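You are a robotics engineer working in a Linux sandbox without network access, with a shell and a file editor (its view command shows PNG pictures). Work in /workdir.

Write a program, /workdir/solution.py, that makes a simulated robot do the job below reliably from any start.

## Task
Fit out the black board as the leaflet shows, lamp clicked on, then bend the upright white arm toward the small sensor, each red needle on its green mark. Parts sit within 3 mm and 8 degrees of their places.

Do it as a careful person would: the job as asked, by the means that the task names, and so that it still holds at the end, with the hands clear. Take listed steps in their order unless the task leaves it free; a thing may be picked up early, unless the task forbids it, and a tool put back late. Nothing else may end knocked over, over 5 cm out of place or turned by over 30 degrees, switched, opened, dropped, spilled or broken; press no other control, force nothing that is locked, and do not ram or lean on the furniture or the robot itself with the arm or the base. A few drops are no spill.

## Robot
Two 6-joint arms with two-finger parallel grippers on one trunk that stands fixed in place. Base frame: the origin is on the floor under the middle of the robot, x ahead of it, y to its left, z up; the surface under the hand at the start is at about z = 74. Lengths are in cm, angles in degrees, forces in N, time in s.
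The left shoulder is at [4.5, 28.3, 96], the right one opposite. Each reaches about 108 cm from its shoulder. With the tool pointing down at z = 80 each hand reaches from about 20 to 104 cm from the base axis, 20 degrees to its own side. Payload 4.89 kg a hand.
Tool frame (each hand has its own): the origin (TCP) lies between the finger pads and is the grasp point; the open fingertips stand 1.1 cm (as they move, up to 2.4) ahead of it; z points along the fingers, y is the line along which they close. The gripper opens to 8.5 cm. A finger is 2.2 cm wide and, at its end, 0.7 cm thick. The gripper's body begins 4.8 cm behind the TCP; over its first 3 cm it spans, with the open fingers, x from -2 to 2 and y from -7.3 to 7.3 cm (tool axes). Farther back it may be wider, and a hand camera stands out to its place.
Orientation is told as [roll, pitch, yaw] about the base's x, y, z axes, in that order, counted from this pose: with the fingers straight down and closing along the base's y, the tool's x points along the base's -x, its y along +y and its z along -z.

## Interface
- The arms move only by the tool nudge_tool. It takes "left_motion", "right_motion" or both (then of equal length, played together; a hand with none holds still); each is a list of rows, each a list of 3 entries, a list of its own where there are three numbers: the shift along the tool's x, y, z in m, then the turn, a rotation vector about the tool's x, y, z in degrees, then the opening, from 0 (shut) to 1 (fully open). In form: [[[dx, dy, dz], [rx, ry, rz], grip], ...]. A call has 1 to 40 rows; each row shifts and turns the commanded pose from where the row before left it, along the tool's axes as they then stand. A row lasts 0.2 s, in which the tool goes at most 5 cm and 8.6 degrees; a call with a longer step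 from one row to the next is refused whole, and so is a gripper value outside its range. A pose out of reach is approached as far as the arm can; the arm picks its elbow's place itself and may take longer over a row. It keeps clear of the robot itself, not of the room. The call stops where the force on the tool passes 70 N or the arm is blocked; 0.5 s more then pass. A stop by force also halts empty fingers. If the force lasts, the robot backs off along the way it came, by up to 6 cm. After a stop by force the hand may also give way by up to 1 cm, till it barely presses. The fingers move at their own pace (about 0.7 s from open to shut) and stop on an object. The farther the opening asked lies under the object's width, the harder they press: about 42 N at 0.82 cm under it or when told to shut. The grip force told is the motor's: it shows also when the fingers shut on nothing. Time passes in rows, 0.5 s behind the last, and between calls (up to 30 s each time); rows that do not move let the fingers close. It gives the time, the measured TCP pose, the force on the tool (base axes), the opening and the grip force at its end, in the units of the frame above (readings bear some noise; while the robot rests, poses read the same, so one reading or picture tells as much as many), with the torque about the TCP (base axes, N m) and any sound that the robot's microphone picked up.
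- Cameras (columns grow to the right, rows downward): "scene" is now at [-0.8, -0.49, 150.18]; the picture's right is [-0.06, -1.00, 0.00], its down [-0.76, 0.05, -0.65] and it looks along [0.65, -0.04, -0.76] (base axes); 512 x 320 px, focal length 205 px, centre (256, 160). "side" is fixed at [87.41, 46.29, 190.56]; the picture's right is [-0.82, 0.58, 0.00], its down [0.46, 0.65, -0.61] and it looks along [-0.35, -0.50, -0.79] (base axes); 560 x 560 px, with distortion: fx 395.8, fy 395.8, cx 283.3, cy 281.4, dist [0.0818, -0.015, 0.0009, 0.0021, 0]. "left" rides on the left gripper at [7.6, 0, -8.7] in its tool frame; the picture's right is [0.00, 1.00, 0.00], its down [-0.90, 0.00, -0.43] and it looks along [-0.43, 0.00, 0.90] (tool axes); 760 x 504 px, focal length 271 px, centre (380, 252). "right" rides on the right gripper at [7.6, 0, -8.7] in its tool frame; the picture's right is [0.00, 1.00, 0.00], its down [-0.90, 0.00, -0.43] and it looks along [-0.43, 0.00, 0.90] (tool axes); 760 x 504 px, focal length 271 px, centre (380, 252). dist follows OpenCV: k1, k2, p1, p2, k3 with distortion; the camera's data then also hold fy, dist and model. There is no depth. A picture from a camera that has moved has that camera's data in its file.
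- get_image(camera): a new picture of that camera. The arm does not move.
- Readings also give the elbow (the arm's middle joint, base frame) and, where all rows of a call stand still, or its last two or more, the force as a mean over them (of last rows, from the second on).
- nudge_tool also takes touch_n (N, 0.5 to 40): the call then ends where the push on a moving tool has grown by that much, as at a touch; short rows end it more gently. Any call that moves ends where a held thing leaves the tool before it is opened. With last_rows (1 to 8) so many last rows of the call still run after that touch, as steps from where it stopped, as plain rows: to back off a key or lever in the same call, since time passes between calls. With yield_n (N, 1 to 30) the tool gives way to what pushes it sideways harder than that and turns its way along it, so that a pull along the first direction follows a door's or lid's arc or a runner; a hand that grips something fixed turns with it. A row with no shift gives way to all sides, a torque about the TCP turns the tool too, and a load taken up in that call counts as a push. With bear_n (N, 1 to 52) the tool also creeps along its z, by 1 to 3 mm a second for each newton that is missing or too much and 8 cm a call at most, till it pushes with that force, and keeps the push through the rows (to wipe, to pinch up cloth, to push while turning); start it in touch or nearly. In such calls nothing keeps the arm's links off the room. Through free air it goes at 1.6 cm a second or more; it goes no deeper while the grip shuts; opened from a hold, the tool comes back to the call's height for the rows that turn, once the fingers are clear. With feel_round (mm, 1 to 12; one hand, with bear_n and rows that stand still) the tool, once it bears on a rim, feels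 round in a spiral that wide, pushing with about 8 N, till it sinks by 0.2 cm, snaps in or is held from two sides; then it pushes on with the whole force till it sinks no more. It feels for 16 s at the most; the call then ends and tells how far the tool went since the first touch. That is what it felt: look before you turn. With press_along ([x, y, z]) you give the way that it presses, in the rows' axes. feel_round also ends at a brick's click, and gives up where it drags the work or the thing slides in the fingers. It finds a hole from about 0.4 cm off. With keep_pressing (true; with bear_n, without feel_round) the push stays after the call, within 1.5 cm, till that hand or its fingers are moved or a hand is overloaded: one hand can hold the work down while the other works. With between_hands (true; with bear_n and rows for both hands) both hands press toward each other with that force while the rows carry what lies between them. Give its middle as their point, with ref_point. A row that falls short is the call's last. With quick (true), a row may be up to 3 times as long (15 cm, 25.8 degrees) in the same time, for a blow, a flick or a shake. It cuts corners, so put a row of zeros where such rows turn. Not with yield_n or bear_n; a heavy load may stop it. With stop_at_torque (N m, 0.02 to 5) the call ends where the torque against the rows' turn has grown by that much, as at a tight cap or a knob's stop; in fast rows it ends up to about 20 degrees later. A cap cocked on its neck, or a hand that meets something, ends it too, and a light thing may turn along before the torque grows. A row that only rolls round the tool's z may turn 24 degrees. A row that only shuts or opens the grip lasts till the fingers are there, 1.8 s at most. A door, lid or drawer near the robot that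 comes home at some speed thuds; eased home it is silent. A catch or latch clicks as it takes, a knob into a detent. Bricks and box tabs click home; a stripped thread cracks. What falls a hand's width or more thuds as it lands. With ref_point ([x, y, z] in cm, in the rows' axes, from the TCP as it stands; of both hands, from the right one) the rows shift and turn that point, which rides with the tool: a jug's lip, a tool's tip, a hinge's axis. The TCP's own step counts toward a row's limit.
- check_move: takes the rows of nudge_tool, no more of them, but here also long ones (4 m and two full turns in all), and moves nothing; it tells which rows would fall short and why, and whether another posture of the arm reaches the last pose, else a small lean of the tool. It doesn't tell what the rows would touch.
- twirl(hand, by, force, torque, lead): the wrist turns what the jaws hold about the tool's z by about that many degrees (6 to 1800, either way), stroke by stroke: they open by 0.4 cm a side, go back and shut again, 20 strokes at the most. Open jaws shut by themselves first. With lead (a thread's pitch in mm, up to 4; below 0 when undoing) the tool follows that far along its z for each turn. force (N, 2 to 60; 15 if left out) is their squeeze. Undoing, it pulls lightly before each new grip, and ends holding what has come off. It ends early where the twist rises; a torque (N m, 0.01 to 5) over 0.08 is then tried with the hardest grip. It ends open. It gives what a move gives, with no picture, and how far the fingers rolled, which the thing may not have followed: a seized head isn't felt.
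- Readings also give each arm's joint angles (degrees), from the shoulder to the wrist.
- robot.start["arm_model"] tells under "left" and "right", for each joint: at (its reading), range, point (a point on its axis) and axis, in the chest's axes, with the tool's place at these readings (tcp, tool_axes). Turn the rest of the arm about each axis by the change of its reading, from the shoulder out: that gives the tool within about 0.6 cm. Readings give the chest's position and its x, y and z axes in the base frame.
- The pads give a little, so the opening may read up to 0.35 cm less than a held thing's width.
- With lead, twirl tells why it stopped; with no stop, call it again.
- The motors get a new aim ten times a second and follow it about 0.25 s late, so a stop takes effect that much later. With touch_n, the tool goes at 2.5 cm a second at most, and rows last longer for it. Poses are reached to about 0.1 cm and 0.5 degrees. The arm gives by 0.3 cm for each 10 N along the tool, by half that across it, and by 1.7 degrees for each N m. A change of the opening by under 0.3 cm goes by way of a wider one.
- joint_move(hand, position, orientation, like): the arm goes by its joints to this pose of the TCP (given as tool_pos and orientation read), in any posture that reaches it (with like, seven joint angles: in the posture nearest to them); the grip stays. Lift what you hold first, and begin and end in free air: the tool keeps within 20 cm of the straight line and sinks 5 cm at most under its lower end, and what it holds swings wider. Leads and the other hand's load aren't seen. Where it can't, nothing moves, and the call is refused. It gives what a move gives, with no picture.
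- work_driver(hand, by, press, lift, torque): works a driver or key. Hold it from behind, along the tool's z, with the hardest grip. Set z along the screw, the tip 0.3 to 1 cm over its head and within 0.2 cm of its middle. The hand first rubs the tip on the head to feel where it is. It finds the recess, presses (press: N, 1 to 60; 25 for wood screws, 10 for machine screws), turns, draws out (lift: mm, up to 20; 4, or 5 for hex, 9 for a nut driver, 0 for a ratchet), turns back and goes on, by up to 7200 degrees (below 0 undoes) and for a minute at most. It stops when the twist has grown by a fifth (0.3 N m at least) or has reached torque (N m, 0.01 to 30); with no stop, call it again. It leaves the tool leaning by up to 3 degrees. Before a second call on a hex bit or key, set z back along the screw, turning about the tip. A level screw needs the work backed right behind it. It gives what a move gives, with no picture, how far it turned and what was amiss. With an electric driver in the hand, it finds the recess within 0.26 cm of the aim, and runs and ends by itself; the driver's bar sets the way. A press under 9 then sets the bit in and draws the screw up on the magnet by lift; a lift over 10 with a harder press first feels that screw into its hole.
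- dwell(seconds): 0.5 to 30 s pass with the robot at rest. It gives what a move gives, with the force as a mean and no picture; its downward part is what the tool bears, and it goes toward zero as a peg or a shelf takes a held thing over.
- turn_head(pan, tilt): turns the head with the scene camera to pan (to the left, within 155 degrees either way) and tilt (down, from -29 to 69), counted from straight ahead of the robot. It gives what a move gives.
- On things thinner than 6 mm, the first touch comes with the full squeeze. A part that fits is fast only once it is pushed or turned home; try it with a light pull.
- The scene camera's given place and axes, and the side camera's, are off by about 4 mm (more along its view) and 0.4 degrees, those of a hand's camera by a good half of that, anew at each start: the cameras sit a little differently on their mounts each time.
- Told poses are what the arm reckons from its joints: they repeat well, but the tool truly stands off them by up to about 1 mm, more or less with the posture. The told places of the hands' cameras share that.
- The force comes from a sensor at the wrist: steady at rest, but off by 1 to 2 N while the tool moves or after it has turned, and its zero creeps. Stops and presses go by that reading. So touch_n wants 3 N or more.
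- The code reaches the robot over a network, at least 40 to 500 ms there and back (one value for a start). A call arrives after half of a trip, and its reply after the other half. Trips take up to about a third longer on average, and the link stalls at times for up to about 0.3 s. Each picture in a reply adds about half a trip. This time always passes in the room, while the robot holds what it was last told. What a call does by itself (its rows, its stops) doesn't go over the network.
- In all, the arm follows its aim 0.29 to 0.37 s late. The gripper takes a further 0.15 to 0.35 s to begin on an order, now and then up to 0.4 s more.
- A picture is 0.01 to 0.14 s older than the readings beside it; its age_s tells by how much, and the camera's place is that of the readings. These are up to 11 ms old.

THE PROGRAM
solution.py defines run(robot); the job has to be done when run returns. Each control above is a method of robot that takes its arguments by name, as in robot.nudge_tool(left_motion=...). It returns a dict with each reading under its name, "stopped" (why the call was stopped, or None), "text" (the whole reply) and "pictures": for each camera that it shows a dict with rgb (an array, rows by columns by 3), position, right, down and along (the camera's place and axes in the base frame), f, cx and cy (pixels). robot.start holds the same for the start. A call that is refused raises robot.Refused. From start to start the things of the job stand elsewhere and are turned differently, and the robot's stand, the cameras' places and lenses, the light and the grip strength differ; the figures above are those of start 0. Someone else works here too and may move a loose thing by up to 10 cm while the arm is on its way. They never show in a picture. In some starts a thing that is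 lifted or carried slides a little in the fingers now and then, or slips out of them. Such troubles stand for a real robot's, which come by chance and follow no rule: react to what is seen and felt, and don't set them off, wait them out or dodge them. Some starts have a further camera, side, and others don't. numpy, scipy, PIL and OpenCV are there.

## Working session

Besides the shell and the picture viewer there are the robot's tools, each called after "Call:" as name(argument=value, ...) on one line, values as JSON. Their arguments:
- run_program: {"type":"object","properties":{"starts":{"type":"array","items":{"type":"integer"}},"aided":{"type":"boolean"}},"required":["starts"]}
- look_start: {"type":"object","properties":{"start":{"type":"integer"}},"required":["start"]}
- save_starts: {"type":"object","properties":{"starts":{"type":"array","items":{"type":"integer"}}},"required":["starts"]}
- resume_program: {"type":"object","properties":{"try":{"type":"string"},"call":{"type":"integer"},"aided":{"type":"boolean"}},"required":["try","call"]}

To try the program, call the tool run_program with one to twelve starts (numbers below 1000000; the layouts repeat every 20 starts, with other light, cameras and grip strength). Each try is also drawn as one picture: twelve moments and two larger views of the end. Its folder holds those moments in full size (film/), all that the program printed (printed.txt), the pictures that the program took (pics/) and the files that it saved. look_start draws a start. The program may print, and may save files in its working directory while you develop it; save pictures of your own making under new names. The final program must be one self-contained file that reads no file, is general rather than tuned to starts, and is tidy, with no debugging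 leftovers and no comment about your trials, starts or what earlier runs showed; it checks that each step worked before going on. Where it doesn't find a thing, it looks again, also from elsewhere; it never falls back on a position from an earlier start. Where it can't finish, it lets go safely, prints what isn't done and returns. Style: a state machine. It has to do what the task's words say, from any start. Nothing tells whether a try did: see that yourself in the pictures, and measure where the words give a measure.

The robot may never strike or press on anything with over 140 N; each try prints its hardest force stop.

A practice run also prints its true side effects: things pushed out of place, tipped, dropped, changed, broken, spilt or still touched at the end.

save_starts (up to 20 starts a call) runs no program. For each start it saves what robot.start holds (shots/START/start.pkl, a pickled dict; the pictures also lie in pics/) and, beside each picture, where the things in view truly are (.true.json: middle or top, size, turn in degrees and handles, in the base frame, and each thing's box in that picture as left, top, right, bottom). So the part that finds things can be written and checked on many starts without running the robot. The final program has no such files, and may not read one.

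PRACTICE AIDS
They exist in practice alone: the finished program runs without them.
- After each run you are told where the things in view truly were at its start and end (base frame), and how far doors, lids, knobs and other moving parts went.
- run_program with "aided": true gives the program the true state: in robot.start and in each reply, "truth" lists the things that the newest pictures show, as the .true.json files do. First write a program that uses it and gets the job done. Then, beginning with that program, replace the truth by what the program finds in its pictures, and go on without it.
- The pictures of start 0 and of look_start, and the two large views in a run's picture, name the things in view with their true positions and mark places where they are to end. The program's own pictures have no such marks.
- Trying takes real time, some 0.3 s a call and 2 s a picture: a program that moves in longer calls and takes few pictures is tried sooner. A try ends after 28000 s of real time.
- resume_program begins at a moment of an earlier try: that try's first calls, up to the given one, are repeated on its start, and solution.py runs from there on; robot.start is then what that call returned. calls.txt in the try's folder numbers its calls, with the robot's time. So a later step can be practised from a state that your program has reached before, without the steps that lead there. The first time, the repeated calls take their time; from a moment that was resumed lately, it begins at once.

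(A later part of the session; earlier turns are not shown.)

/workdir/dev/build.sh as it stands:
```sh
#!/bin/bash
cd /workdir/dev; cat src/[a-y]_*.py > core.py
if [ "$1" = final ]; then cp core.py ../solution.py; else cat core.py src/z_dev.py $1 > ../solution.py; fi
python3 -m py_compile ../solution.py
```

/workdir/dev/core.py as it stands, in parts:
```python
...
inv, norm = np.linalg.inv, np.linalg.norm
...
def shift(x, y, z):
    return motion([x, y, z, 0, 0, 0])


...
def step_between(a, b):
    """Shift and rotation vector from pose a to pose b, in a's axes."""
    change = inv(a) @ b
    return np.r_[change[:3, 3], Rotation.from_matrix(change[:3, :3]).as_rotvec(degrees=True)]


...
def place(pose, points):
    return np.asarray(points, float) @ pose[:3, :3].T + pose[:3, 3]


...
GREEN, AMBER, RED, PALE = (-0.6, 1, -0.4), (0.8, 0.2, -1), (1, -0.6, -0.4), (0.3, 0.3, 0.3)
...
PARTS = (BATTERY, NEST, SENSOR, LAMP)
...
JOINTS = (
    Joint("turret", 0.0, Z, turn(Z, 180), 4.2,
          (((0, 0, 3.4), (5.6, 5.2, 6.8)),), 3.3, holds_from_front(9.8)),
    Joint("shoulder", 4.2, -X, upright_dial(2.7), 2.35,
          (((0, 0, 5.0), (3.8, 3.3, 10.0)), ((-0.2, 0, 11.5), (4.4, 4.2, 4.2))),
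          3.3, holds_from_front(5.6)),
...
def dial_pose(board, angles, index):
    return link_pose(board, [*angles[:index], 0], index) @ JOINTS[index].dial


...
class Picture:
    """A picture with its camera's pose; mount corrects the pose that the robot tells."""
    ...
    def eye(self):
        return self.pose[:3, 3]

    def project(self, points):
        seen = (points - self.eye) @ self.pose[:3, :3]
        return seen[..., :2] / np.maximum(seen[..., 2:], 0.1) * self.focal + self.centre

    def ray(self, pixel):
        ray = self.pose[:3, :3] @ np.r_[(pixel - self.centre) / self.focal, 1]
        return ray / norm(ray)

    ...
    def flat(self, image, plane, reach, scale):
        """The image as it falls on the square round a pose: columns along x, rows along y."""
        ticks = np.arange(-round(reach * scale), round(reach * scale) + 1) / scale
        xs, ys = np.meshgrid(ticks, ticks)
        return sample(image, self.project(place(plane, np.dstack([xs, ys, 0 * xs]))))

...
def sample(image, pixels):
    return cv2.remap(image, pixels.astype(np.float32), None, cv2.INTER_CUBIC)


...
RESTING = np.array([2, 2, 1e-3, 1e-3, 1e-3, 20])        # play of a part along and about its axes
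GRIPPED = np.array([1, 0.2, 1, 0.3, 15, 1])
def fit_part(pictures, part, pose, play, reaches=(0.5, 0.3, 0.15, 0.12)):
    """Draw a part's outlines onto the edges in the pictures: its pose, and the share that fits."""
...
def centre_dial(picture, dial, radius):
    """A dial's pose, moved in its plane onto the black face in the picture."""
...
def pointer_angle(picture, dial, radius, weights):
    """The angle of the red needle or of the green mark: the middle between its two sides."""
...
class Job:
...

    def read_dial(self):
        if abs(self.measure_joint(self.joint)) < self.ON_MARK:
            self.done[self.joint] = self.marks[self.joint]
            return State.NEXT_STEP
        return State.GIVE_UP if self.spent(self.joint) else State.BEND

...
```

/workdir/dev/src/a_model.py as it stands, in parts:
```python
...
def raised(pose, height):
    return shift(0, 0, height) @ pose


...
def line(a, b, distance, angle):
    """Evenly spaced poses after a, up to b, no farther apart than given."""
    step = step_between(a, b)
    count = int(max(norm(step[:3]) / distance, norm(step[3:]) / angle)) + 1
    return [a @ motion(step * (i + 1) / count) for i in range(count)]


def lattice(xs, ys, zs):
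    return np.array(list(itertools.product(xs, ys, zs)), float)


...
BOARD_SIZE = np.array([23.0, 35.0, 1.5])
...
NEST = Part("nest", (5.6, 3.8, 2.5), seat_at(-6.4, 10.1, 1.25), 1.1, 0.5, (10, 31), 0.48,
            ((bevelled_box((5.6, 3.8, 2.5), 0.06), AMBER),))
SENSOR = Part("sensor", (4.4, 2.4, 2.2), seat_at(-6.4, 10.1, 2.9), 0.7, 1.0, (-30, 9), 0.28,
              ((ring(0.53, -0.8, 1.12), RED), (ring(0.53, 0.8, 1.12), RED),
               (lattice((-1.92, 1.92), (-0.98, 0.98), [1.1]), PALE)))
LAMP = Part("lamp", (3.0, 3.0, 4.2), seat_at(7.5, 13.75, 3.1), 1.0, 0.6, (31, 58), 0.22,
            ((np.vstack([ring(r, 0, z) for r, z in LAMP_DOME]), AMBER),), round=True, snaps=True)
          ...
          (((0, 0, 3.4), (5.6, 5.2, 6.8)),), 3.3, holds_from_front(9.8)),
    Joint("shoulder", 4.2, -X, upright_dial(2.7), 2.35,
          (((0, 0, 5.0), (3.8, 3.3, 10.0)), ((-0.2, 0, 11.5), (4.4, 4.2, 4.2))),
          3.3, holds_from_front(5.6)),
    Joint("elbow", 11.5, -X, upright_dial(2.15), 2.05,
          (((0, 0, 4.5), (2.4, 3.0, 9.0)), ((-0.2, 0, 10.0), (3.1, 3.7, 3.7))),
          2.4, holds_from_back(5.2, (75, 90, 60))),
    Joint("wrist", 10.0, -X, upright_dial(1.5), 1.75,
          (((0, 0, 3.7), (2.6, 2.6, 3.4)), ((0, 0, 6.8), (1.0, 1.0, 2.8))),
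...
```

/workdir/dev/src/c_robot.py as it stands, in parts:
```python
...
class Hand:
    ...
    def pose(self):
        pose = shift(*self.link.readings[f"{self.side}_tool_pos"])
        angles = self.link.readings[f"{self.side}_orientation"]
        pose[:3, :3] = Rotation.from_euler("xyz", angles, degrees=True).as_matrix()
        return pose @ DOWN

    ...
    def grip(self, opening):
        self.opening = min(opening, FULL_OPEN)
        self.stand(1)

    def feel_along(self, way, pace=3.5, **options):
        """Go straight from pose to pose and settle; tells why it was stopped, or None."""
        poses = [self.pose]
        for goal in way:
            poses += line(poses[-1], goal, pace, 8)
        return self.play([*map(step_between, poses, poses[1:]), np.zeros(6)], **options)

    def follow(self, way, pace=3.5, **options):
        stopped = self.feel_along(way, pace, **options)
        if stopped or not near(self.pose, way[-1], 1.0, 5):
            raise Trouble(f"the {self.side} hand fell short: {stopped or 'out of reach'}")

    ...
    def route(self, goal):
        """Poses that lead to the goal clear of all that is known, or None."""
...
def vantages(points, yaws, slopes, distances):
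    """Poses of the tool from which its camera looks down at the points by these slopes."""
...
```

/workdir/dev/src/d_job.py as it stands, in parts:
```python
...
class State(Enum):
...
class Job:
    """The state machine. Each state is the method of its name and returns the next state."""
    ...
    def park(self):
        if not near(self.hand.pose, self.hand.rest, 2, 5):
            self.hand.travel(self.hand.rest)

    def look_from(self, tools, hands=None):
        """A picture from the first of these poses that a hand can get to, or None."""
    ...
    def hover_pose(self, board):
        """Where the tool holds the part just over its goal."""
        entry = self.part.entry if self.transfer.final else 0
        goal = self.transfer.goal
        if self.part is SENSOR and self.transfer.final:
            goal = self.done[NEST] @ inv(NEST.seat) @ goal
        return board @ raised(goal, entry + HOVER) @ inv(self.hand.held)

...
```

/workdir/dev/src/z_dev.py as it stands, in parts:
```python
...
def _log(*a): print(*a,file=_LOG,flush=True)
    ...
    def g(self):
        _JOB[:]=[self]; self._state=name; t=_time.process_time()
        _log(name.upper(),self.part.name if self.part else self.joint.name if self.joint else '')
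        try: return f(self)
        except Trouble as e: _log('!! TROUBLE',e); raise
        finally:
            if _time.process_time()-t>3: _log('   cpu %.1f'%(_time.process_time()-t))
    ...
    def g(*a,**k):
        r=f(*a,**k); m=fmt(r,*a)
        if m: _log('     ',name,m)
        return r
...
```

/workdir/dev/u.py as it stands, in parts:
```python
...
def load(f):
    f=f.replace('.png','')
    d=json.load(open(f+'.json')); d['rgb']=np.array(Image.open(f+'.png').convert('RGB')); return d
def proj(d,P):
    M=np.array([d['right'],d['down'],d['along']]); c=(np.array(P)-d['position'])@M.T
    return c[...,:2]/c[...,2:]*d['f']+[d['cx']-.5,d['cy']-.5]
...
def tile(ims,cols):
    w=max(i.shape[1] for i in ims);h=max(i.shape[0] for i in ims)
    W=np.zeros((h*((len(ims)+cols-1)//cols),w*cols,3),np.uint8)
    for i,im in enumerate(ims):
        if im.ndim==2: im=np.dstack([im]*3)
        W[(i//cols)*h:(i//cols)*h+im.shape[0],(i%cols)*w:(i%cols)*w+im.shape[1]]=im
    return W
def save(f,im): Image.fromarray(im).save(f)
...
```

```bash
cd /workdir && awk '/^READ_DIAL shoulder/{p=1} p' runs/008_start2/log.txt | cut -c1-170 | head -52; for s in 4 10; do grep -E "^BEND|PIC.*'elbow'|^INSPECT" runs/008_start$s/log.txt | cut -c1-130; done
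```

```text
READ_DIAL shoulder
  #106 r 16  [61.51, -5.33, 101.41] [-0.3, -44.2, 29.8] F [0.8, 0.1, -0.6] w 6.73  
  #107 PIC 29 right [('elbow', -0.0), ('wrist', -0.0), ('shoulder', -0.2), ('turret', 29.8)]
      centre_dial [-0.2   0.01]
      pointer_angle -0.2
      pointer_angle 44.2
      centre_dial [-0.03 -0.11]
BEND shoulder
  #108 r 1  [61.51, -5.34, 101.42] [-0.3, -44.2, 29.8] F [0.7, 0.3, -0.5] w 6.73  
  #109 r 4  [58.79, -6.91, 94.47] [1.6, -55.3, 28.4] F [-0.1, -0.1, 0.1] w 6.73  
  #110 r 15 {'touch_n': 8} [63.67, -4.02, 90.32] [1.7, -54.7, 28.3] F [0.7, -0.2, -0.3] w 6.73  
  #111 r 2  [63.66, -4.05, 90.4] [1.6, -55.2, 28.4] F [-0.1, 0.3, -0.4] w 6.73  
  #112 r 1  [63.65, -4.07, 90.45] [1.6, -55.2, 28.5] F [0.0, -0.4, -0.2] w 3.31  
  #113 r 17 {'touch_n': 40} [61.59, -0.45, 88.8] [-59.2, -35.9, 74.8] F [2.4, 3.1, 1.5] w 3.31  
  #114 r 1  [61.59, -0.45, 88.8] [-59.2, -35.9, 74.8] F [-0.2, -0.2, -0.1] w 6.73  
  #115 r 6  [55.19, -0.88, 91.57] [-60.1, -35.8, 75.0] F [-0.1, -0.3, -0.9] w 6.73  
READ_DIAL shoulder
  #116 r 11  [59.5, -1.88, 99.82] [0.2, -44.4, 29.1] F [0.2, 0.5, -0.4] w 6.73  
  #117 PIC 30 right [('elbow', 0.1), ('shoulder', 43.2), ('wrist', 0.1), ('turret', 30.0)]
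      centre_dial [-0.17 -0.02]
      pointer_angle 41.6
      centre_dial [-0.05  0.17]
BEND shoulder
  #118 r 1  [59.5, -1.88, 99.81] [0.2, -44.4, 29.1] F [0.2, 0.2, -0.8] w 6.73  
  #119 r 11  [55.35, -1.1, 91.87] [-57.6, -37.5, 73.7] F [0.7, 0.1, -0.2] w 6.73  
  #120 r 16 {'touch_n': 8} [61.72, -0.55, 88.89] [-57.5, -37.6, 73.7] F [-0.7, 0.2, -0.6] w 6.73  
  #121 r 1  [61.69, -0.4, 88.81] [-57.5, -37.4, 73.6] F [-1.5, 3.6, -0.3] w 3.31  
  #122 r 2 {'touch_n': 40} [61.69, -0.4, 88.78] [-58.6, -36.5, 74.1] F [2.3, 7.2, 0.2] w 3.31  
  #123 r 1  [61.69, -0.4, 88.78] [-58.6, -36.5, 74.2] F [0.0, 0.2, 0.5] w 6.73  
  #124 r 6  [55.19, -0.99, 91.66] [-60.4, -35.3, 74.9] F [0.2, 0.3, -0.4] w 6.73  
READ_DIAL shoulder
  #125 r 11  [59.51, -1.79, 99.82] [0.4, -44.2, 29.4] F [0.3, 0.4, 0.0] w 6.73  
  #126 PIC 31 right [('elbow', 0.2), ('shoulder', 43.1), ('wrist', 0.2), ('turret', 29.7)]
      centre_dial [-0.21  0.  ]
      pointer_angle 41.2
      centre_dial [-0.02  0.24]
BEND shoulder
  #127 r 1  [59.51, -1.79, 99.81] [0.3, -44.3, 29.4] F [0.5, 0.5, 0.4] w 6.73  
  #128 r 11  [55.4, -1.13, 91.89] [-57.1, -37.9, 73.4] F [0.0, -0.2, 0.2] w 6.73  
  #129 r 15 {'touch_n': 8} [61.68, -0.6, 88.92] [-57.4, -37.4, 73.7] F [-0.3, -0.2, -0.1] w 6.73  
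  #130 r 1  [61.61, -0.5, 88.83] [-57.5, -37.5, 73.6] F [-4.2, 4.5, 0.1] w 3.31  
  #131 r 2 {'touch_n': 40} [61.61, -0.46, 88.82] [-58.5, -36.5, 73.9] F [-3.5, 2.6, -0.2] w 3.31  
  #132 r 1  [61.61, -0.46, 88.82] [-58.5, -36.5, 73.9] F [-0.3, -0.2, 0.2] w 6.73  
  #133 r 6  [55.35, -0.96, 91.62] [-60.5, -35.1, 75.3] F [0.4, 0.3, -0.2] w 6.73  
READ_DIAL shoulder
  #134 r 11  [59.41, -1.77, 99.8] [0.4, -44.6, 29.2] F [0.2, 0.3, -0.1] w 6.73  
  #135 PIC 32 right [('elbow', 0.3), ('shoulder', 43.1), ('wrist', 0.2), ('turret', 29.2)]
      centre_dial [-0.14  0.04]
      pointer_angle 41.2
      centre_dial [0.04 0.2 ]
BEND shoulder
  #136 r 1  [59.41, -1.77, 99.79] [0.3, -44.6, 29.3] F [0.2, 0.8, 0.1] w 6.73  
  #100 PIC 27 right [('shoulder', 0.0), ('elbow', -0.0), ('turret', 0.0), ('wrist', -0.0)]
BEND turret
  #109 PIC 28 right [('shoulder', -0.0), ('turret', 30.0), ('elbow', 0.0), ('wrist', 0.0)]
  #111 PIC 29 right [('elbow', 0.0), ('wrist', 0.0), ('shoulder', -0.0), ('turret', 30.0)]
BEND shoulder
  #120 PIC 30 right [('elbow', 0.1), ('shoulder', 44.1), ('wrist', 0.1), ('turret', 30.7)]
  #122 PIC 31 right [('wrist', 0.1), ('elbow', 0.1), ('shoulder', 44.1), ('turret', 30.7)]
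BEND elbow
  #131 PIC 32 right [('elbow', 58.4), ('wrist', 0.3), ('shoulder', 44.3), ('turret', 30.1)]
BEND elbow
  #141 PIC 33 right [('elbow', 59.7), ('wrist', 0.4), ('shoulder', 44.3), ('turret', 30.2)]
  #143 PIC 34 right [('elbow', 59.7), ('wrist', 0.4), ('shoulder', 44.3), ('turret', 30.2)]
BEND wrist
  #152 PIC 35 right [('elbow', 61.5), ('wrist', 43.3), ('shoulder', 43.1), ('turret', 30.0)]
BEND wrist
  #161 PIC 36 right [('elbow', 61.6), ('wrist', 45.7), ('shoulder', 43.5), ('turret', 30.1)]
BEND wrist
  #170 PIC 37 right [('elbow', 61.6), ('wrist', 43.2), ('shoulder', 43.3), ('turret', 30.2)]
INSPECT 
  #109 PIC 30 right [('shoulder', 0.0), ('elbow', -0.0), ('turret', 0.0), ('wrist', -0.0)]
BEND turret
  #119 PIC 31 right [('shoulder', 0.3), ('turret', 30.2), ('elbow', -0.0), ('wrist', 0.0)]
  #121 PIC 32 right [('elbow', -0.0), ('wrist', 0.0), ('shoulder', 0.3), ('turret', 30.2)]
BEND shoulder
  #131 PIC 33 right [('elbow', 0.1), ('shoulder', 44.1), ('wrist', 0.1), ('turret', 30.4)]
BEND shoulder
  #140 PIC 34 right [('elbow', 0.3), ('shoulder', 44.2), ('wrist', 0.2), ('turret', 30.0)]
BEND shoulder
  #149 PIC 35 right [('elbow', 0.4), ('shoulder', 44.5), ('wrist', 0.2), ('turret', 29.6)]
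  #151 PIC 36 right [('wrist', 0.2), ('elbow', 0.4), ('shoulder', 44.5), ('turret', 29.6)]
BEND elbow
  #160 PIC 37 right [('elbow', 58.3), ('wrist', 0.5), ('shoulder', 44.5), ('turret', 29.4)]
  #162 PIC 38 right [('elbow', 58.3), ('wrist', 0.5), ('shoulder', 44.5), ('turret', 29.4)]
BEND wrist
  #171 PIC 39 right [('elbow', 60.1), ('wrist', 44.7), ('shoulder', 43.4), ('turret', 29.8)]
INSPECT 
  #177 PIC 42 right [('elbow', 60.1), ('shoulder', 43.4), ('turret', 29.8), ('wrist', 44.7)]
BEND shoulder
  #186 PIC 43 right [('elbow', 60.2), ('shoulder', 44.4), ('turret', 29.6), ('wrist', 44.8)]
INSPECT 
```

```bash
cd /workdir && ls runs/008_start1/pics | head -5; ls runs/008_start1/pics/*.png | wc -l; P=($(ls runs/008_start1/pics/*.png)); echo ${P[@]:0:8}; 
```

```text
000_left.json
000_left.png
000_right.json
000_right.png
000_scene.json
48
runs/008_start1/pics/000_left.png runs/008_start1/pics/000_right.png runs/008_start1/pics/000_scene.png runs/008_start1/pics/000_side.png runs/008_start1/pics/001_scene.png runs/008_start1/pics/005_scene.png runs/008_start1/pics/009_left.png runs/008_start1/pics/011_left.png
```

```bash
cd /workdir/dev && cat >> u.py <<'E'
def recs(d):
    R=pickle.load(open(d+'/rec.pkl','rb'))
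    fs=[f for f in sorted(glob.glob(d+'/pics/*.png'),key=lambda f:int(f.split('/')[-1].split('_')[0])) if '/000_' not in f]
    fs=fs[len(fs)-len(R):]
    for r,f in zip(R,fs):
        assert r['cam'] in f,(f,r['cam'])
        r['file']=f; r['T']={t['name'].split()[-1].replace('pack','battery'):t for t in r['truth'] or []}
    return R
E
cat > t2.py <<'E'
from core import *
import u,glob
np.set_printoptions(suppress=True,precision=2,linewidth=200)
ims=[];rows=[]
for d in sorted(glob.glob('../runs/00[78]_start*')):
    seen=set()
    for r in u.recs(d):
        if r['state']!='read_dial': continue
        if any(j.name not in r['T'] for j in JOINTS): continue
        a=[r['T'][j.name]['now'] for j in JOINTS]; i=[j.name for j in JOINTS].index(r['joint'])
        if (i,a[i]>10) in seen: continue
        seen.add((i,a[i]>10))
        p=Picture(u.load(r['file']),r['mount'])
        dial=dial_pose(r['board'],a,i); J=JOINTS[i]
        c=centre_dial(p,dial,J.radius) if i else dial
        n=pointer_angle(p,c@shift(0,0,.1),J.radius,RED); n0=pointer_angle(p,dial@shift(0,0,.1),J.radius,RED)
        nx=[0,0]
        if i in(1,2):
            d2=dial_pose(r['board'],a,i+1); nx=place(inv(dial_pose(r['board'],[a[0],0,0,0],1)),centre_dial(p,d2,JOINTS[i+1].radius)[:3,3])[:2]-place(inv(dial_pose(r['board'],[a[0],0,0,0],1)),d2[:3,3])[:2]
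        up=dial_pose(r['board'],[a[0],0,0,0],1)
        rows.append([i,a[i]>10,*(up[:3,:3].T@(c[:3,3]-dial[:3,3]))[:2],n-a[i],n0-a[i],*nx])
        if d[-2:] in('t2','t3') and i:
            s=130/(J.radius+.8); im=np.clip(p.flat(p.rgb,dial,J.radius+.8,s),0,255).astype(np.uint8).copy()
            for t in range(0,360,15): cv2.circle(im,(int(130+J.radius*s*np.cos(np.radians(t))),int(130+J.radius*s*np.sin(np.radians(t)))),1,(255,0,255),-1)
            cv2.circle(im,(130,130),1,(255,0,255),-1); ims.append(im)
rows=np.array(rows,float)
for i in range(4):
  for b in (0,1):
    s=rows[(rows[:,0]==i)&(rows[:,1]==b)][:,2:]; print(i,b,len(s),s.mean(0),s.std(0))
u.save('/tmp/a.png',u.tile(ims,4))
E
python3 t2.py
```

```text
0 0 11 [ 0.    0.   -0.07 -0.07  0.    0.  ] [0.   0.   0.26 0.26 0.   0.  ]
0 1 11 [0.   0.   0.11 0.11 0.   0.  ] [0.   0.   0.25 0.25 0.   0.  ]
1 0 11 [-0.18 -0.01  0.08 -0.1  -0.01 -0.09] [0.04 0.02 0.18 0.49 0.03 0.02]
1 1 11 [-0.15 -0.03 -0.58  1.65  0.06 -0.1 ] [0.04 0.01 0.51 0.56 0.03 0.02]
2 0 10 [ 0.05 -0.1   2.37 -1.14  0.03 -0.05] [0.03 0.02 0.67 0.39 0.02 0.02]
2 1 10 [ 0.03 -0.09 -2.12 -2.35  0.09 -0.03] [0.04 0.01 0.93 0.63 0.02 0.02]
3 0 10 [ 0.1  -0.02  0.25 -3.4   0.    0.  ] [0.02 0.01 0.56 0.42 0.   0.  ]
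3 1 10 [ 0.06 -0.01 -0.38 -1.45  0.    0.  ] [0.03 0.02 0.96 0.85 0.   0.  ]
```

View /tmp/a.png

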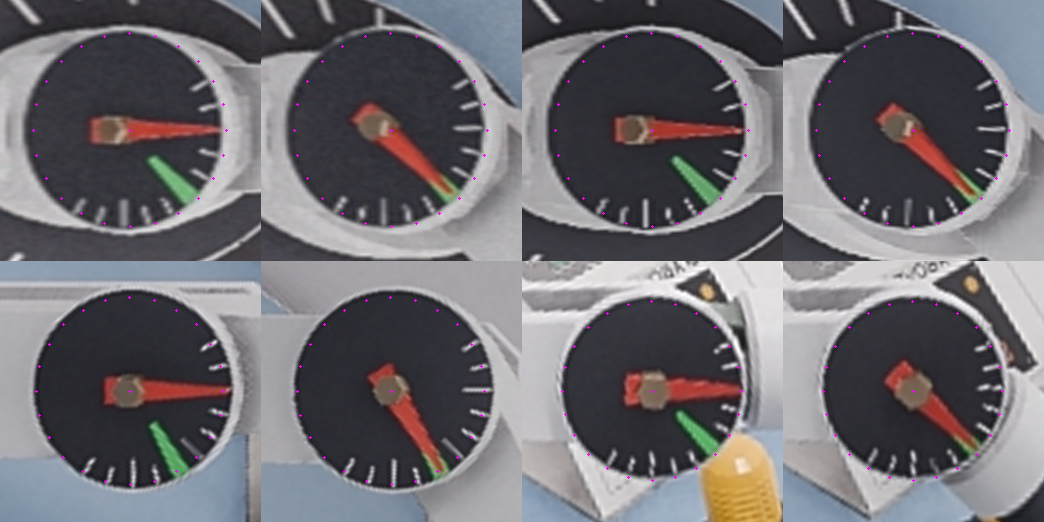

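```bash
cd /workdir/dev && cat > t3.py <<'E'
from core import *
import u,glob
np.set_printoptions(suppress=True,precision=3,linewidth=200)
D={1:[],2:[],3:[]}
for d in sorted(glob.glob('../runs/00[78]_start*')):
    seen=set()
    for r in u.recs(d):
        if r['state']!='read_dial': continue
        if any(j.name not in r['T'] for j in JOINTS): continue
        a=[r['T'][j.name]['now'] for j in JOINTS]; i0=[j.name for j in JOINTS].index(r['joint'])
        if (i0,a[i0]>10) in seen or not i0: continue
        seen.add((i0,a[i0]>10))
        p=Picture(u.load(r['file']),r['mount'])
        for i in range(i0,min(i0+2,4)):
            J=JOINTS[i]; dial=dial_pose(r['board'],a,i); c=centre_dial(p,dial,J.radius)
            t=np.radians(np.arange(150,320,5)); rays=np.c_[np.cos(t),np.sin(t),0*t]
            t=np.radians(np.arange(0,360,5)); rays=np.c_[np.cos(t),np.sin(t),0*t]
            rr=J.radius+np.arange(-.3,.35,.01)
            pts=place(c,rays[:,None]*rr[None,:,None]); g=sample(p.rgb.min(2),p.project(pts))
            k=(g[:,6:]-g[:,:-6]).argmax(1)+3
            px=p.project(pts[np.arange(len(t)),k])
            D[i].append((p,dial,px,a[i]))
for i in D:
    def res(v):
        out=[]
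        for p,dial,px,_ in D[i]:
            pl=dial@shift(0,0,v[0]); e=place(inv(pl),p.eye); R=np.array([p.ray(q) for q in px])@pl[:3,:3]
            q=e-R*(e[2]/R[:,2:]); out.append(np.hypot(q[:,0],q[:,1])-v[1])
        return np.concatenate(out)
    s=least_squares(res,[0,2],loss='cauchy',f_scale=.03); print(i,s.x,np.median(abs(s.fun)))
    for h in (0,.05,.1,.15,.2):
        e=np.array([[a>10,pointer_angle(p,dial@shift(0,0,s.x[0]+h),s.x[1],RED)-a,pointer_angle(p,centre_dial(p,dial@shift(0,0,s.x[0]),s.x[1])@shift(0,0,h),s.x[1],RED)-a] for p,dial,px,a in D[i]])
        print('  h',h,[ (e[e[:,0]==b,1:].mean(0),e[e[:,0]==b,1:].std(0)) for b in (0,1)])
E
python3 t3.py
```

```text
1 [0.1   2.378] 0.020804384580166646
  h 0 [(array([-0.102,  0.   ]), array([0.476, 0.154])), (array([1.575, 1.461]), array([0.586, 0.456]))]
  h 0.05 [(array([-0.114, -0.068]), array([0.479, 0.178])), (array([0.598, 0.473]), array([0.559, 0.45 ]))]
  h 0.1 [(array([-0.136, -0.045]), array([0.459, 0.125])), (array([-0.402, -0.561]), array([0.607, 0.486]))]
  h 0.15 [(array([-0.125, -0.057]), array([0.474, 0.154])), (array([-1.436, -1.584]), array([0.622, 0.47 ]))]
  h 0.2 [(array([-0.182, -0.091]), array([0.484, 0.153])), (array([-2.493, -2.63 ]), array([0.64 , 0.439]))]
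2 [-0.076  2.189] 0.019460707232825003
  h 0 [(array([0.993, 1.637]), array([1.175, 0.874])), (array([0.477, 0.552]), array([0.579, 0.547]))]
  h 0.05 [(array([0.43 , 1.091]), array([0.87 , 0.488])), (array([-0.285, -0.223]), array([0.561, 0.561]))]
  h 0.1 [(array([-0.12 ,  0.513]), array([0.725, 0.297])), (array([-1.048, -0.973]), array([0.583, 0.576]))]
  h 0.15 [(array([-0.695, -0.066]), array([0.82 , 0.585])), (array([-1.823, -1.735]), array([0.586, 0.58 ]))]
  h 0.2 [(array([-1.269, -0.616]), array([1.113, 1.017])), (array([-2.585, -2.473]), array([0.594, 0.595]))]
3 [-0.153  1.786] 0.017923715567603304
  h 0 [(array([1.442, 1.792]), array([0.78 , 0.388])), (array([1.175, 0.625]), array([0.852, 0.923]))]
  h 0.05 [(array([0.6  , 0.958]), array([0.791, 0.371])), (array([0.625, 0.15 ]), array([0.845, 0.885]))]
  h 0.1 [(array([-0.229,  0.121]), array([0.812, 0.382])), (array([ 0.175, -0.362]), array([0.84 , 0.917]))]
  h 0.15 [(array([-1.067, -0.708]), array([0.829, 0.407])), (array([-0.388, -0.9  ]), array([0.811, 0.944]))]
  h 0.2 [(array([-1.887, -1.55 ]), array([0.898, 0.478])), (array([-0.863, -1.387]), array([0.817, 0.916]))]
```

```bash
cd /workdir/dev && sed -i 's/upright_dial(2.7), 2.35/upright_dial(2.8), 2.38/; s/upright_dial(2.15), 2.05/upright_dial(2.07), 2.19/; s/upright_dial(1.5), 1.75/upright_dial(1.35), 1.79/' src/a_model.py && cat >> u.py <<'E'
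def crop(r,name,half=4.5,px=250,c=None):
    d=load(r['file']); c=np.array(r['T'][name]['centre']) if c is None else c; q=proj(d,c); s=d['f']/((c-d['position'])@d['along'])*half
    k=px/2/s; M=np.array([[-k,0,px/2+k*q[0]],[0,-k,px/2+k*q[1]]]); im=cv2.warpAffine(d['rgb'],M,(px,px),flags=cv2.INTER_CUBIC)
    cv2.putText(im,'%s %d'%(r['file'].split('/')[-3][3:],r['n']),(2,10),0,.35,(255,255,0)); return im,M
E
cat > t4.py <<'E'
import u
R=u.recs('../runs/008_start1'); R6=u.recs('../runs/008_start6'); R7=u.recs('../runs/008_start7')
ims=[u.crop(R[n-1],p)[0] for n,p in [(11,'battery'),(12,'battery'),(13,'battery'),(14,'battery'),(16,'battery'),(27,'nest'),(28,'nest'),(29,'nest')]]
ims+=[u.crop(R6[n-1],p)[0] for n,p in [(19,'sensor'),(21,'sensor')]]
ims+=[u.crop(r,'lamp')[0] for r in R7 if r['part']=='lamp'][2:4]
u.save('/tmp/a.png',u.tile(ims,4))
E
python3 t4.py
```

```text
(no output)
```

View /tmp/a.png

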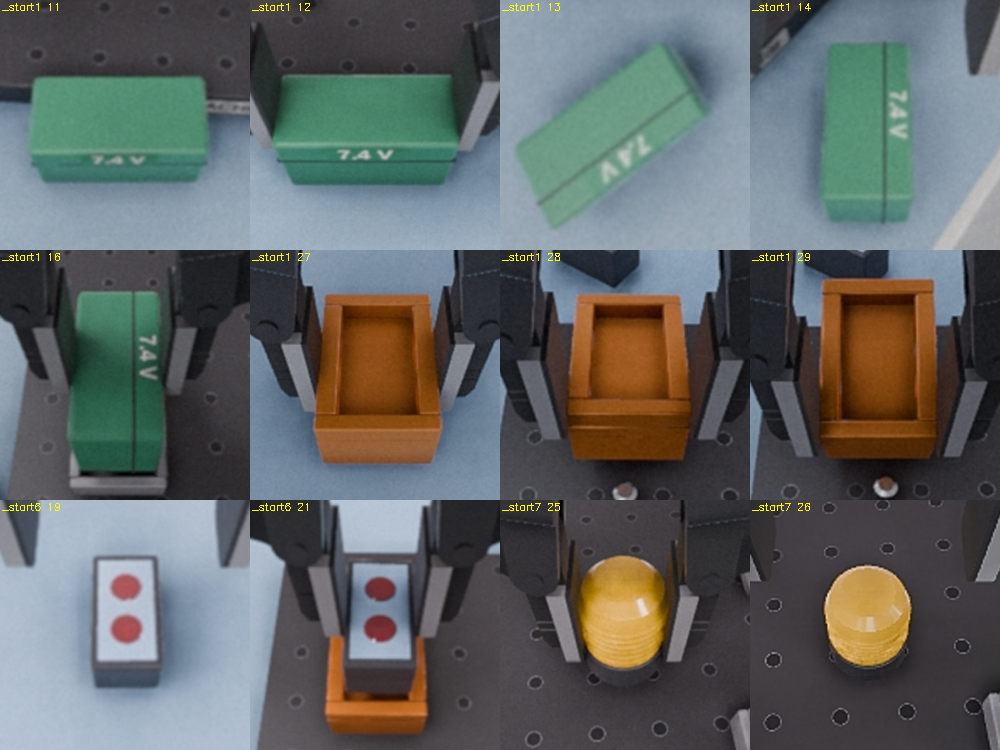

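```bash
cd /workdir/dev && ./build.sh && cat > t5.py <<'E'
from core import *
import u,glob
np.set_printoptions(suppress=True,precision=2,linewidth=200)
P={p.name:p for p in PARTS}; rows={p:[] for p in P}
for d in sorted(glob.glob('../runs/00[78]_start*')):
    g=None
    for r in u.recs(d):
        if r['state'] not in('grasp','align'): continue
        part=P[r['part']]
        if r['state']=='align' and g is None: continue
        p=Picture(u.load(r['file']),r['mount'])
        across=abs(r['held'][1,1])>.7 or part.round
        play=GRIPPED if across else GRIPPED[[1,0,2,4,3,5]]
        if part.round: play=np.array([1,1,1,5,5,1])
        if r['state']=='grasp':
            G0,s0=fit_part([p],part,r['tool']@r['held'],RESTING); F0,s1=fit_part([p],part,G0,play)
            g=inv(r['tool'])@G0; f0=step_between(np.eye(4),inv(r['tool'])@F0@inv(g)); f0[:3]=(inv(r['tool'])@F0-g)[:3,3]
        else:
            F1,s2=fit_part([p],part,r['tool']@g,play); f1=step_between(np.eye(4),inv(r['tool'])@F1@inv(g)); f1[:3]=(inv(r['tool'])@F1-g)[:3,3]
            rows[part.name].append((d[-7:],across,f0[[0,1,2,4]],f1[[0,1,2,4]],np.array([s0,s1,s2,g[1,3]]))); g=None
for k in rows:
    print(k)
    for r in rows[k]: print(*r)
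E
python3 t5.py; grep -h -o -E " (snap|click|thud|[a-z]*clack[a-z]*)[a-z ,]*$" ../runs/008*/log.txt | sort | uniq -c
```

```text
battery
_start0 True [-0.02 -0.    0.01  0.96] [ 0.04  0.   -0.02 -0.48] [0.94 0.93 1.   0.02]
start13 False [-0.02 -0.    0.03  1.43] [-0.01 -0.06 -0.05  1.56] [1.   1.   1.   0.01]
start13 True [ 0.03 -0.   -0.07  1.28] [ 0.03 -0.05 -0.03  0.72] [0.97 0.99 0.99 0.01]
_start1 True [-0.03 -0.   -0.01  2.48] [ 0.13 -0.05  0.14 -0.74] [0.99 0.99 0.97 0.  ]
_start1 True [-0.28 -0.01  0.03  8.12] [ 0.11 -0.04 -0.05 -1.2 ] [ 0.76  0.82  0.97 -0.  ]
start10 True [ 0.01 -0.01 -0.05  1.42] [ 0.07 -0.03 -0.04 -0.31] [ 0.97  0.97  0.99 -0.  ]
start11 True [ 0.01  0.   -0.04  1.  ] [ 0.04 -0.03 -0.07  0.65] [1.   1.   0.96 0.11]
start12 True [-0.01 -0.   -0.01  1.39] [-0.05  0.02  0.13  0.09] [1.   1.   0.97 0.04]
_start2 True [ 0.02  0.   -0.05  0.32] [ 0.13 -0.01 -0.1  -0.03] [ 0.95  0.94  0.96 -0.01]
_start3 True [ 0.01 -0.   -0.03  1.05] [ 0.07  0.03 -0.07  0.28] [ 0.99  0.97  0.95 -0.01]
_start4 True [ 0.01 -0.   -0.05  1.65] [ 0.13  0.1  -0.1   0.27] [ 0.99  1.    0.99 -0.04]
_start5 True [ 0.03 -0.   -0.08  1.54] [-0.07 -0.14 -0.06  0.53] [0.95 0.95 1.   0.08]
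_start6 True [-0.    0.   -0.02  1.13] [ 0.01  0.07 -0.05 -0.03] [ 0.96  0.96  0.97 -0.01]
_start7 True [-0.02 -0.   -0.02  1.75] [ 0.03  0.05 -0.06 -0.14] [ 1.    1.    1.   -0.06]
_start8 True [-0.    0.   -0.03  1.96] [ 0.03 -0.04 -0.07  0.18] [0.96 0.95 0.95 0.04]
_start9 True [-0.    0.   -0.05  2.06] [ 0.18 -0.01 -0.08 -0.3 ] [ 0.89  0.91  1.   -0.02]
nest
_start0 False [ 0.   -0.   -0.   -0.24] [ 0.01  0.03 -0.05 -0.69] [0.99 0.99 1.   0.04]
start13 True [-0.01 -0.    0.05 -1.4 ] [-0.04 -0.12  0.07 -1.28] [1.   1.   1.   0.06]
_start1 True [-0.02  0.    0.05 -0.99] [-2.31 -0.02  1.52  2.86] [1.   1.   1.   0.02]
start10 True [-0.03 -0.    0.07 -0.96] [-0.05  0.05  0.04 -0.58] [1.   1.   1.   0.02]
start11 True [-0.02  0.    0.05 -0.79] [ 0.07  0.03  0.02 -0.57] [ 1.    1.    1.   -0.08]
start12 True [-0.02  0.    0.05 -0.7 ] [ 0.02  0.01  0.03 -0.67] [ 1.    1.    1.   -0.07]
_start2 True [-0.03 -0.    0.05 -0.85] [-0.16  0.07 -0.02 -0.38] [ 1.    1.    1.   -0.02]
_start3 True [-0.01  0.    0.03 -0.94] [ 0.06 -0.09  0.04 -0.85] [ 1.    1.    1.   -0.02]
_start4 True [-0.01  0.    0.04 -0.94] [-0.01 -0.15  0.05 -0.72] [1.  1.  1.  0.1]
_start5 True [-0.01  0.    0.02 -0.87] [ 0.04 -0.04  0.01 -0.69] [ 1.    1.    1.   -0.04]
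_start6 True [-0.03  0.    0.06 -0.66] [ 0.06 -0.15  0.01  0.02] [1.   1.   1.   0.04]
_start7 True [ 0.   -0.    0.01 -0.91] [ 0.03 -0.04 -0.01 -0.82] [1.   1.   1.   0.03]
_start8 True [-0.02  0.    0.04 -1.06] [ 0.06  0.1  -0.01 -0.57] [ 1.    1.    1.   -0.05]
_start9 True [-0.02  0.    0.04 -0.49] [ 0.01  0.01  0.01 -0.55] [ 1.    1.    1.   -0.06]
sensor
_start0 True [-0.09  0.    0.1  -1.04] [-0.34 -0.07  0.13 -1.01] [1.   1.   1.   0.04]
start13 True [-0.07  0.    0.06 -1.32] [-0.11 -0.07  0.14 -1.35] [1.   1.   1.   0.02]
start10 True [-0.11 -0.    0.11 -1.46] [-0.16  0.13  0.07 -1.29] [ 1.    1.    1.   -0.08]
start11 True [-0.09 -0.    0.1  -0.92] [ 0.05 -0.13  0.1  -1.01] [1.   1.   1.   0.07]
start12 True [-0.09  0.    0.1  -1.37] [ 0.02  0.02  0.11 -1.25] [ 1.   1.   1.  -0.1]
_start2 True [-0.12  0.    0.14 -1.08] [-0.1  -0.02  0.09 -0.79] [1.   1.   1.   0.07]
_start3 False [ 0.01  0.   -0.    0.28] [-0.07 -0.04 -0.06  0.19] [1.   1.   1.   0.06]
_start4 True [-0.1  -0.    0.1  -1.17] [-0.13 -0.13  0.13 -1.12] [1.  1.  1.  0.1]
_start5 True [-0.08  0.    0.09 -0.87] [-0.08 -0.03  0.11 -0.81] [ 1.    1.    1.   -0.05]
_start6 True [-0.06 -0.    0.07 -0.59] [-0.09 -0.14  0.64 -0.35] [1.   1.   1.   0.02]
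_start7 True [-0.11  0.    0.11 -1.53] [-0.12 -0.01  0.13 -1.56] [1.   1.   1.   0.02]
_start8 True [-0.1   0.    0.11 -0.75] [-0.16  0.04  0.15 -0.73] [1.   1.   1.   0.03]
_start9 True [-0.08  0.    0.09 -0.86] [-0.16 -0.06  0.39 -1.72] [ 1.    1.    1.   -0.02]
lamp
_start0 True [-0.12 -0.    0.17  2.74] [-0.01  0.03  0.01 -1.4 ] [ 0.79  0.85  0.9  -0.04]
_start0 True [-0.02 -0.    0.03 -1.89] [-0.08 -0.05  0.09  0.66] [0.9  0.9  0.89 0.14]
start13 True [ 0.04 -0.   -0.05 -2.26] [-0.04  0.    0.11 -1.61] [0.93 0.91 0.96 0.06]
start10 True [ 0.07 -0.01 -0.09 -2.78] [-0.02  0.02  0.08 -0.97] [ 0.81  0.8   0.94 -0.05]
start11 True [-0.04 -0.    0.06 -0.18] [-0.01 -0.02 -0.03 -2.1 ] [0.89 0.9  0.89 0.06]
start11 True [ 0.    0.   -0.01 -0.79] [0.03 0.05 0.01 0.12] [ 0.82  0.89  0.72 -0.08]
start11 True [ 0.    0.   -0.01 -2.13] [ 0.   -0.01 -0.02 -2.5 ] [ 0.9   0.9   0.95 -0.06]
start12 True [ 0.07 -0.   -0.1  -3.34] [ 0.05  0.   -0.02 -1.43] [ 0.91  0.94  0.95 -0.11]
_start2 True [ 0.03  0.   -0.04 -2.07] [ 0.06  0.15 -0.13  0.27] [0.9  0.93 0.66 0.05]
_start3 True [ 0.05  0.   -0.08 -3.94] [-0.11  0.01  0.09  1.38] [0.95 0.95 0.99 0.  ]
_start4 True [-0.01  0.    0.01 -0.86] [ 0.   -0.02 -0.   -1.23] [0.94 0.94 0.95 0.12]
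_start5 True [ 0.02 -0.   -0.02 -1.14] [ 0.03 -0.01 -0.01 -0.78] [0.91 0.91 0.9  0.11]
_start7 True [-0.04 -0.    0.05  0.86] [ 0.09 -0.01 -0.12 -2.96] [ 0.86  0.9   0.9  -0.06]
_start7 True [-0.02 -0.    0.03 -0.79] [-0.    0.02  0.03 -1.81] [0.84 0.84 0.95 0.09]
_start8 True [ 0.05 -0.   -0.07 -0.99] [-0.08  0.02  0.14  1.82] [ 0.97  0.95  0.7  -0.04]
      9  snap
```

```bash
cd /workdir/dev && cat > x_drop.py <<'E'


# ---- dev: drop each part on purpose and photograph it
def _carry(self):
    hand=self.hand; part=self.part; self._state='drop'
    rng=np.random.default_rng(int(abs(hand.mount[0,3])*1e7)+PARTS.index(part))
    if part is SENSOR: self.done.setdefault(NEST,NEST.seat)
    way=hand.route(raised(self.hover_pose(hand.board),1.0))
    poses=[hand.pose]
    for g in way: poses+=line(poses[-1],g,0.3,8)
    c=np.array([place(inv(hand.board),(p@hand.held)[:3,3]) for p in poses])
    out=np.max(np.abs(c[:,:2])-BOARD_SIZE[:2]/2,axis=1)
    r=rng.random()
    if r<0.65: k=int(np.argmax(out<rng.uniform(-0.3,1.3)))
    else: k=max(len(poses)-1-int(rng.uniform(1,12)),1)
    sub=poses[8:k:8]+[poses[max(k,1)]]
    hand.follow(sub,2.5)
    pos=(hand.pose@hand.held)[:3,3]
    hand.grip(hand.width+1.5); hand.part=None
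    hand.feel_along([raised(hand.pose,5)],1.0,touch_n=10)
    self.room.parts[part]=shift(pos[0],pos[1],76.5)
    self.look_from(vantages([[pos[0],pos[1],75.5]],(0,50,-50),(70,55),(28,)))
    t=[t for t in self.link.readings['truth'] if t['name'].split()[-1]==part.name.replace('battery','pack')]
    _log('DROPPED',part.name,pos,t)
    if t and t[0]['centre'][2]>70:
        spot=np.array(t[0]['centre']); self.room.parts[part]=shift(*spot)
        self._state='study'
        for yaw in (135,90,45,0,-45,-90,-135):
            self.look_from(vantages(spot+lattice(*[(-2.5,2.5)]*3),[yaw],(55,68),(17,23)),[hand])
    self.done[part]=part.seat
    if part is LAMP:
        self.park(); return State.DONE
    return State.NEXT_STEP
Job.carry=_carry
E
./build.sh x_drop.py
```

```text
(no output)
```

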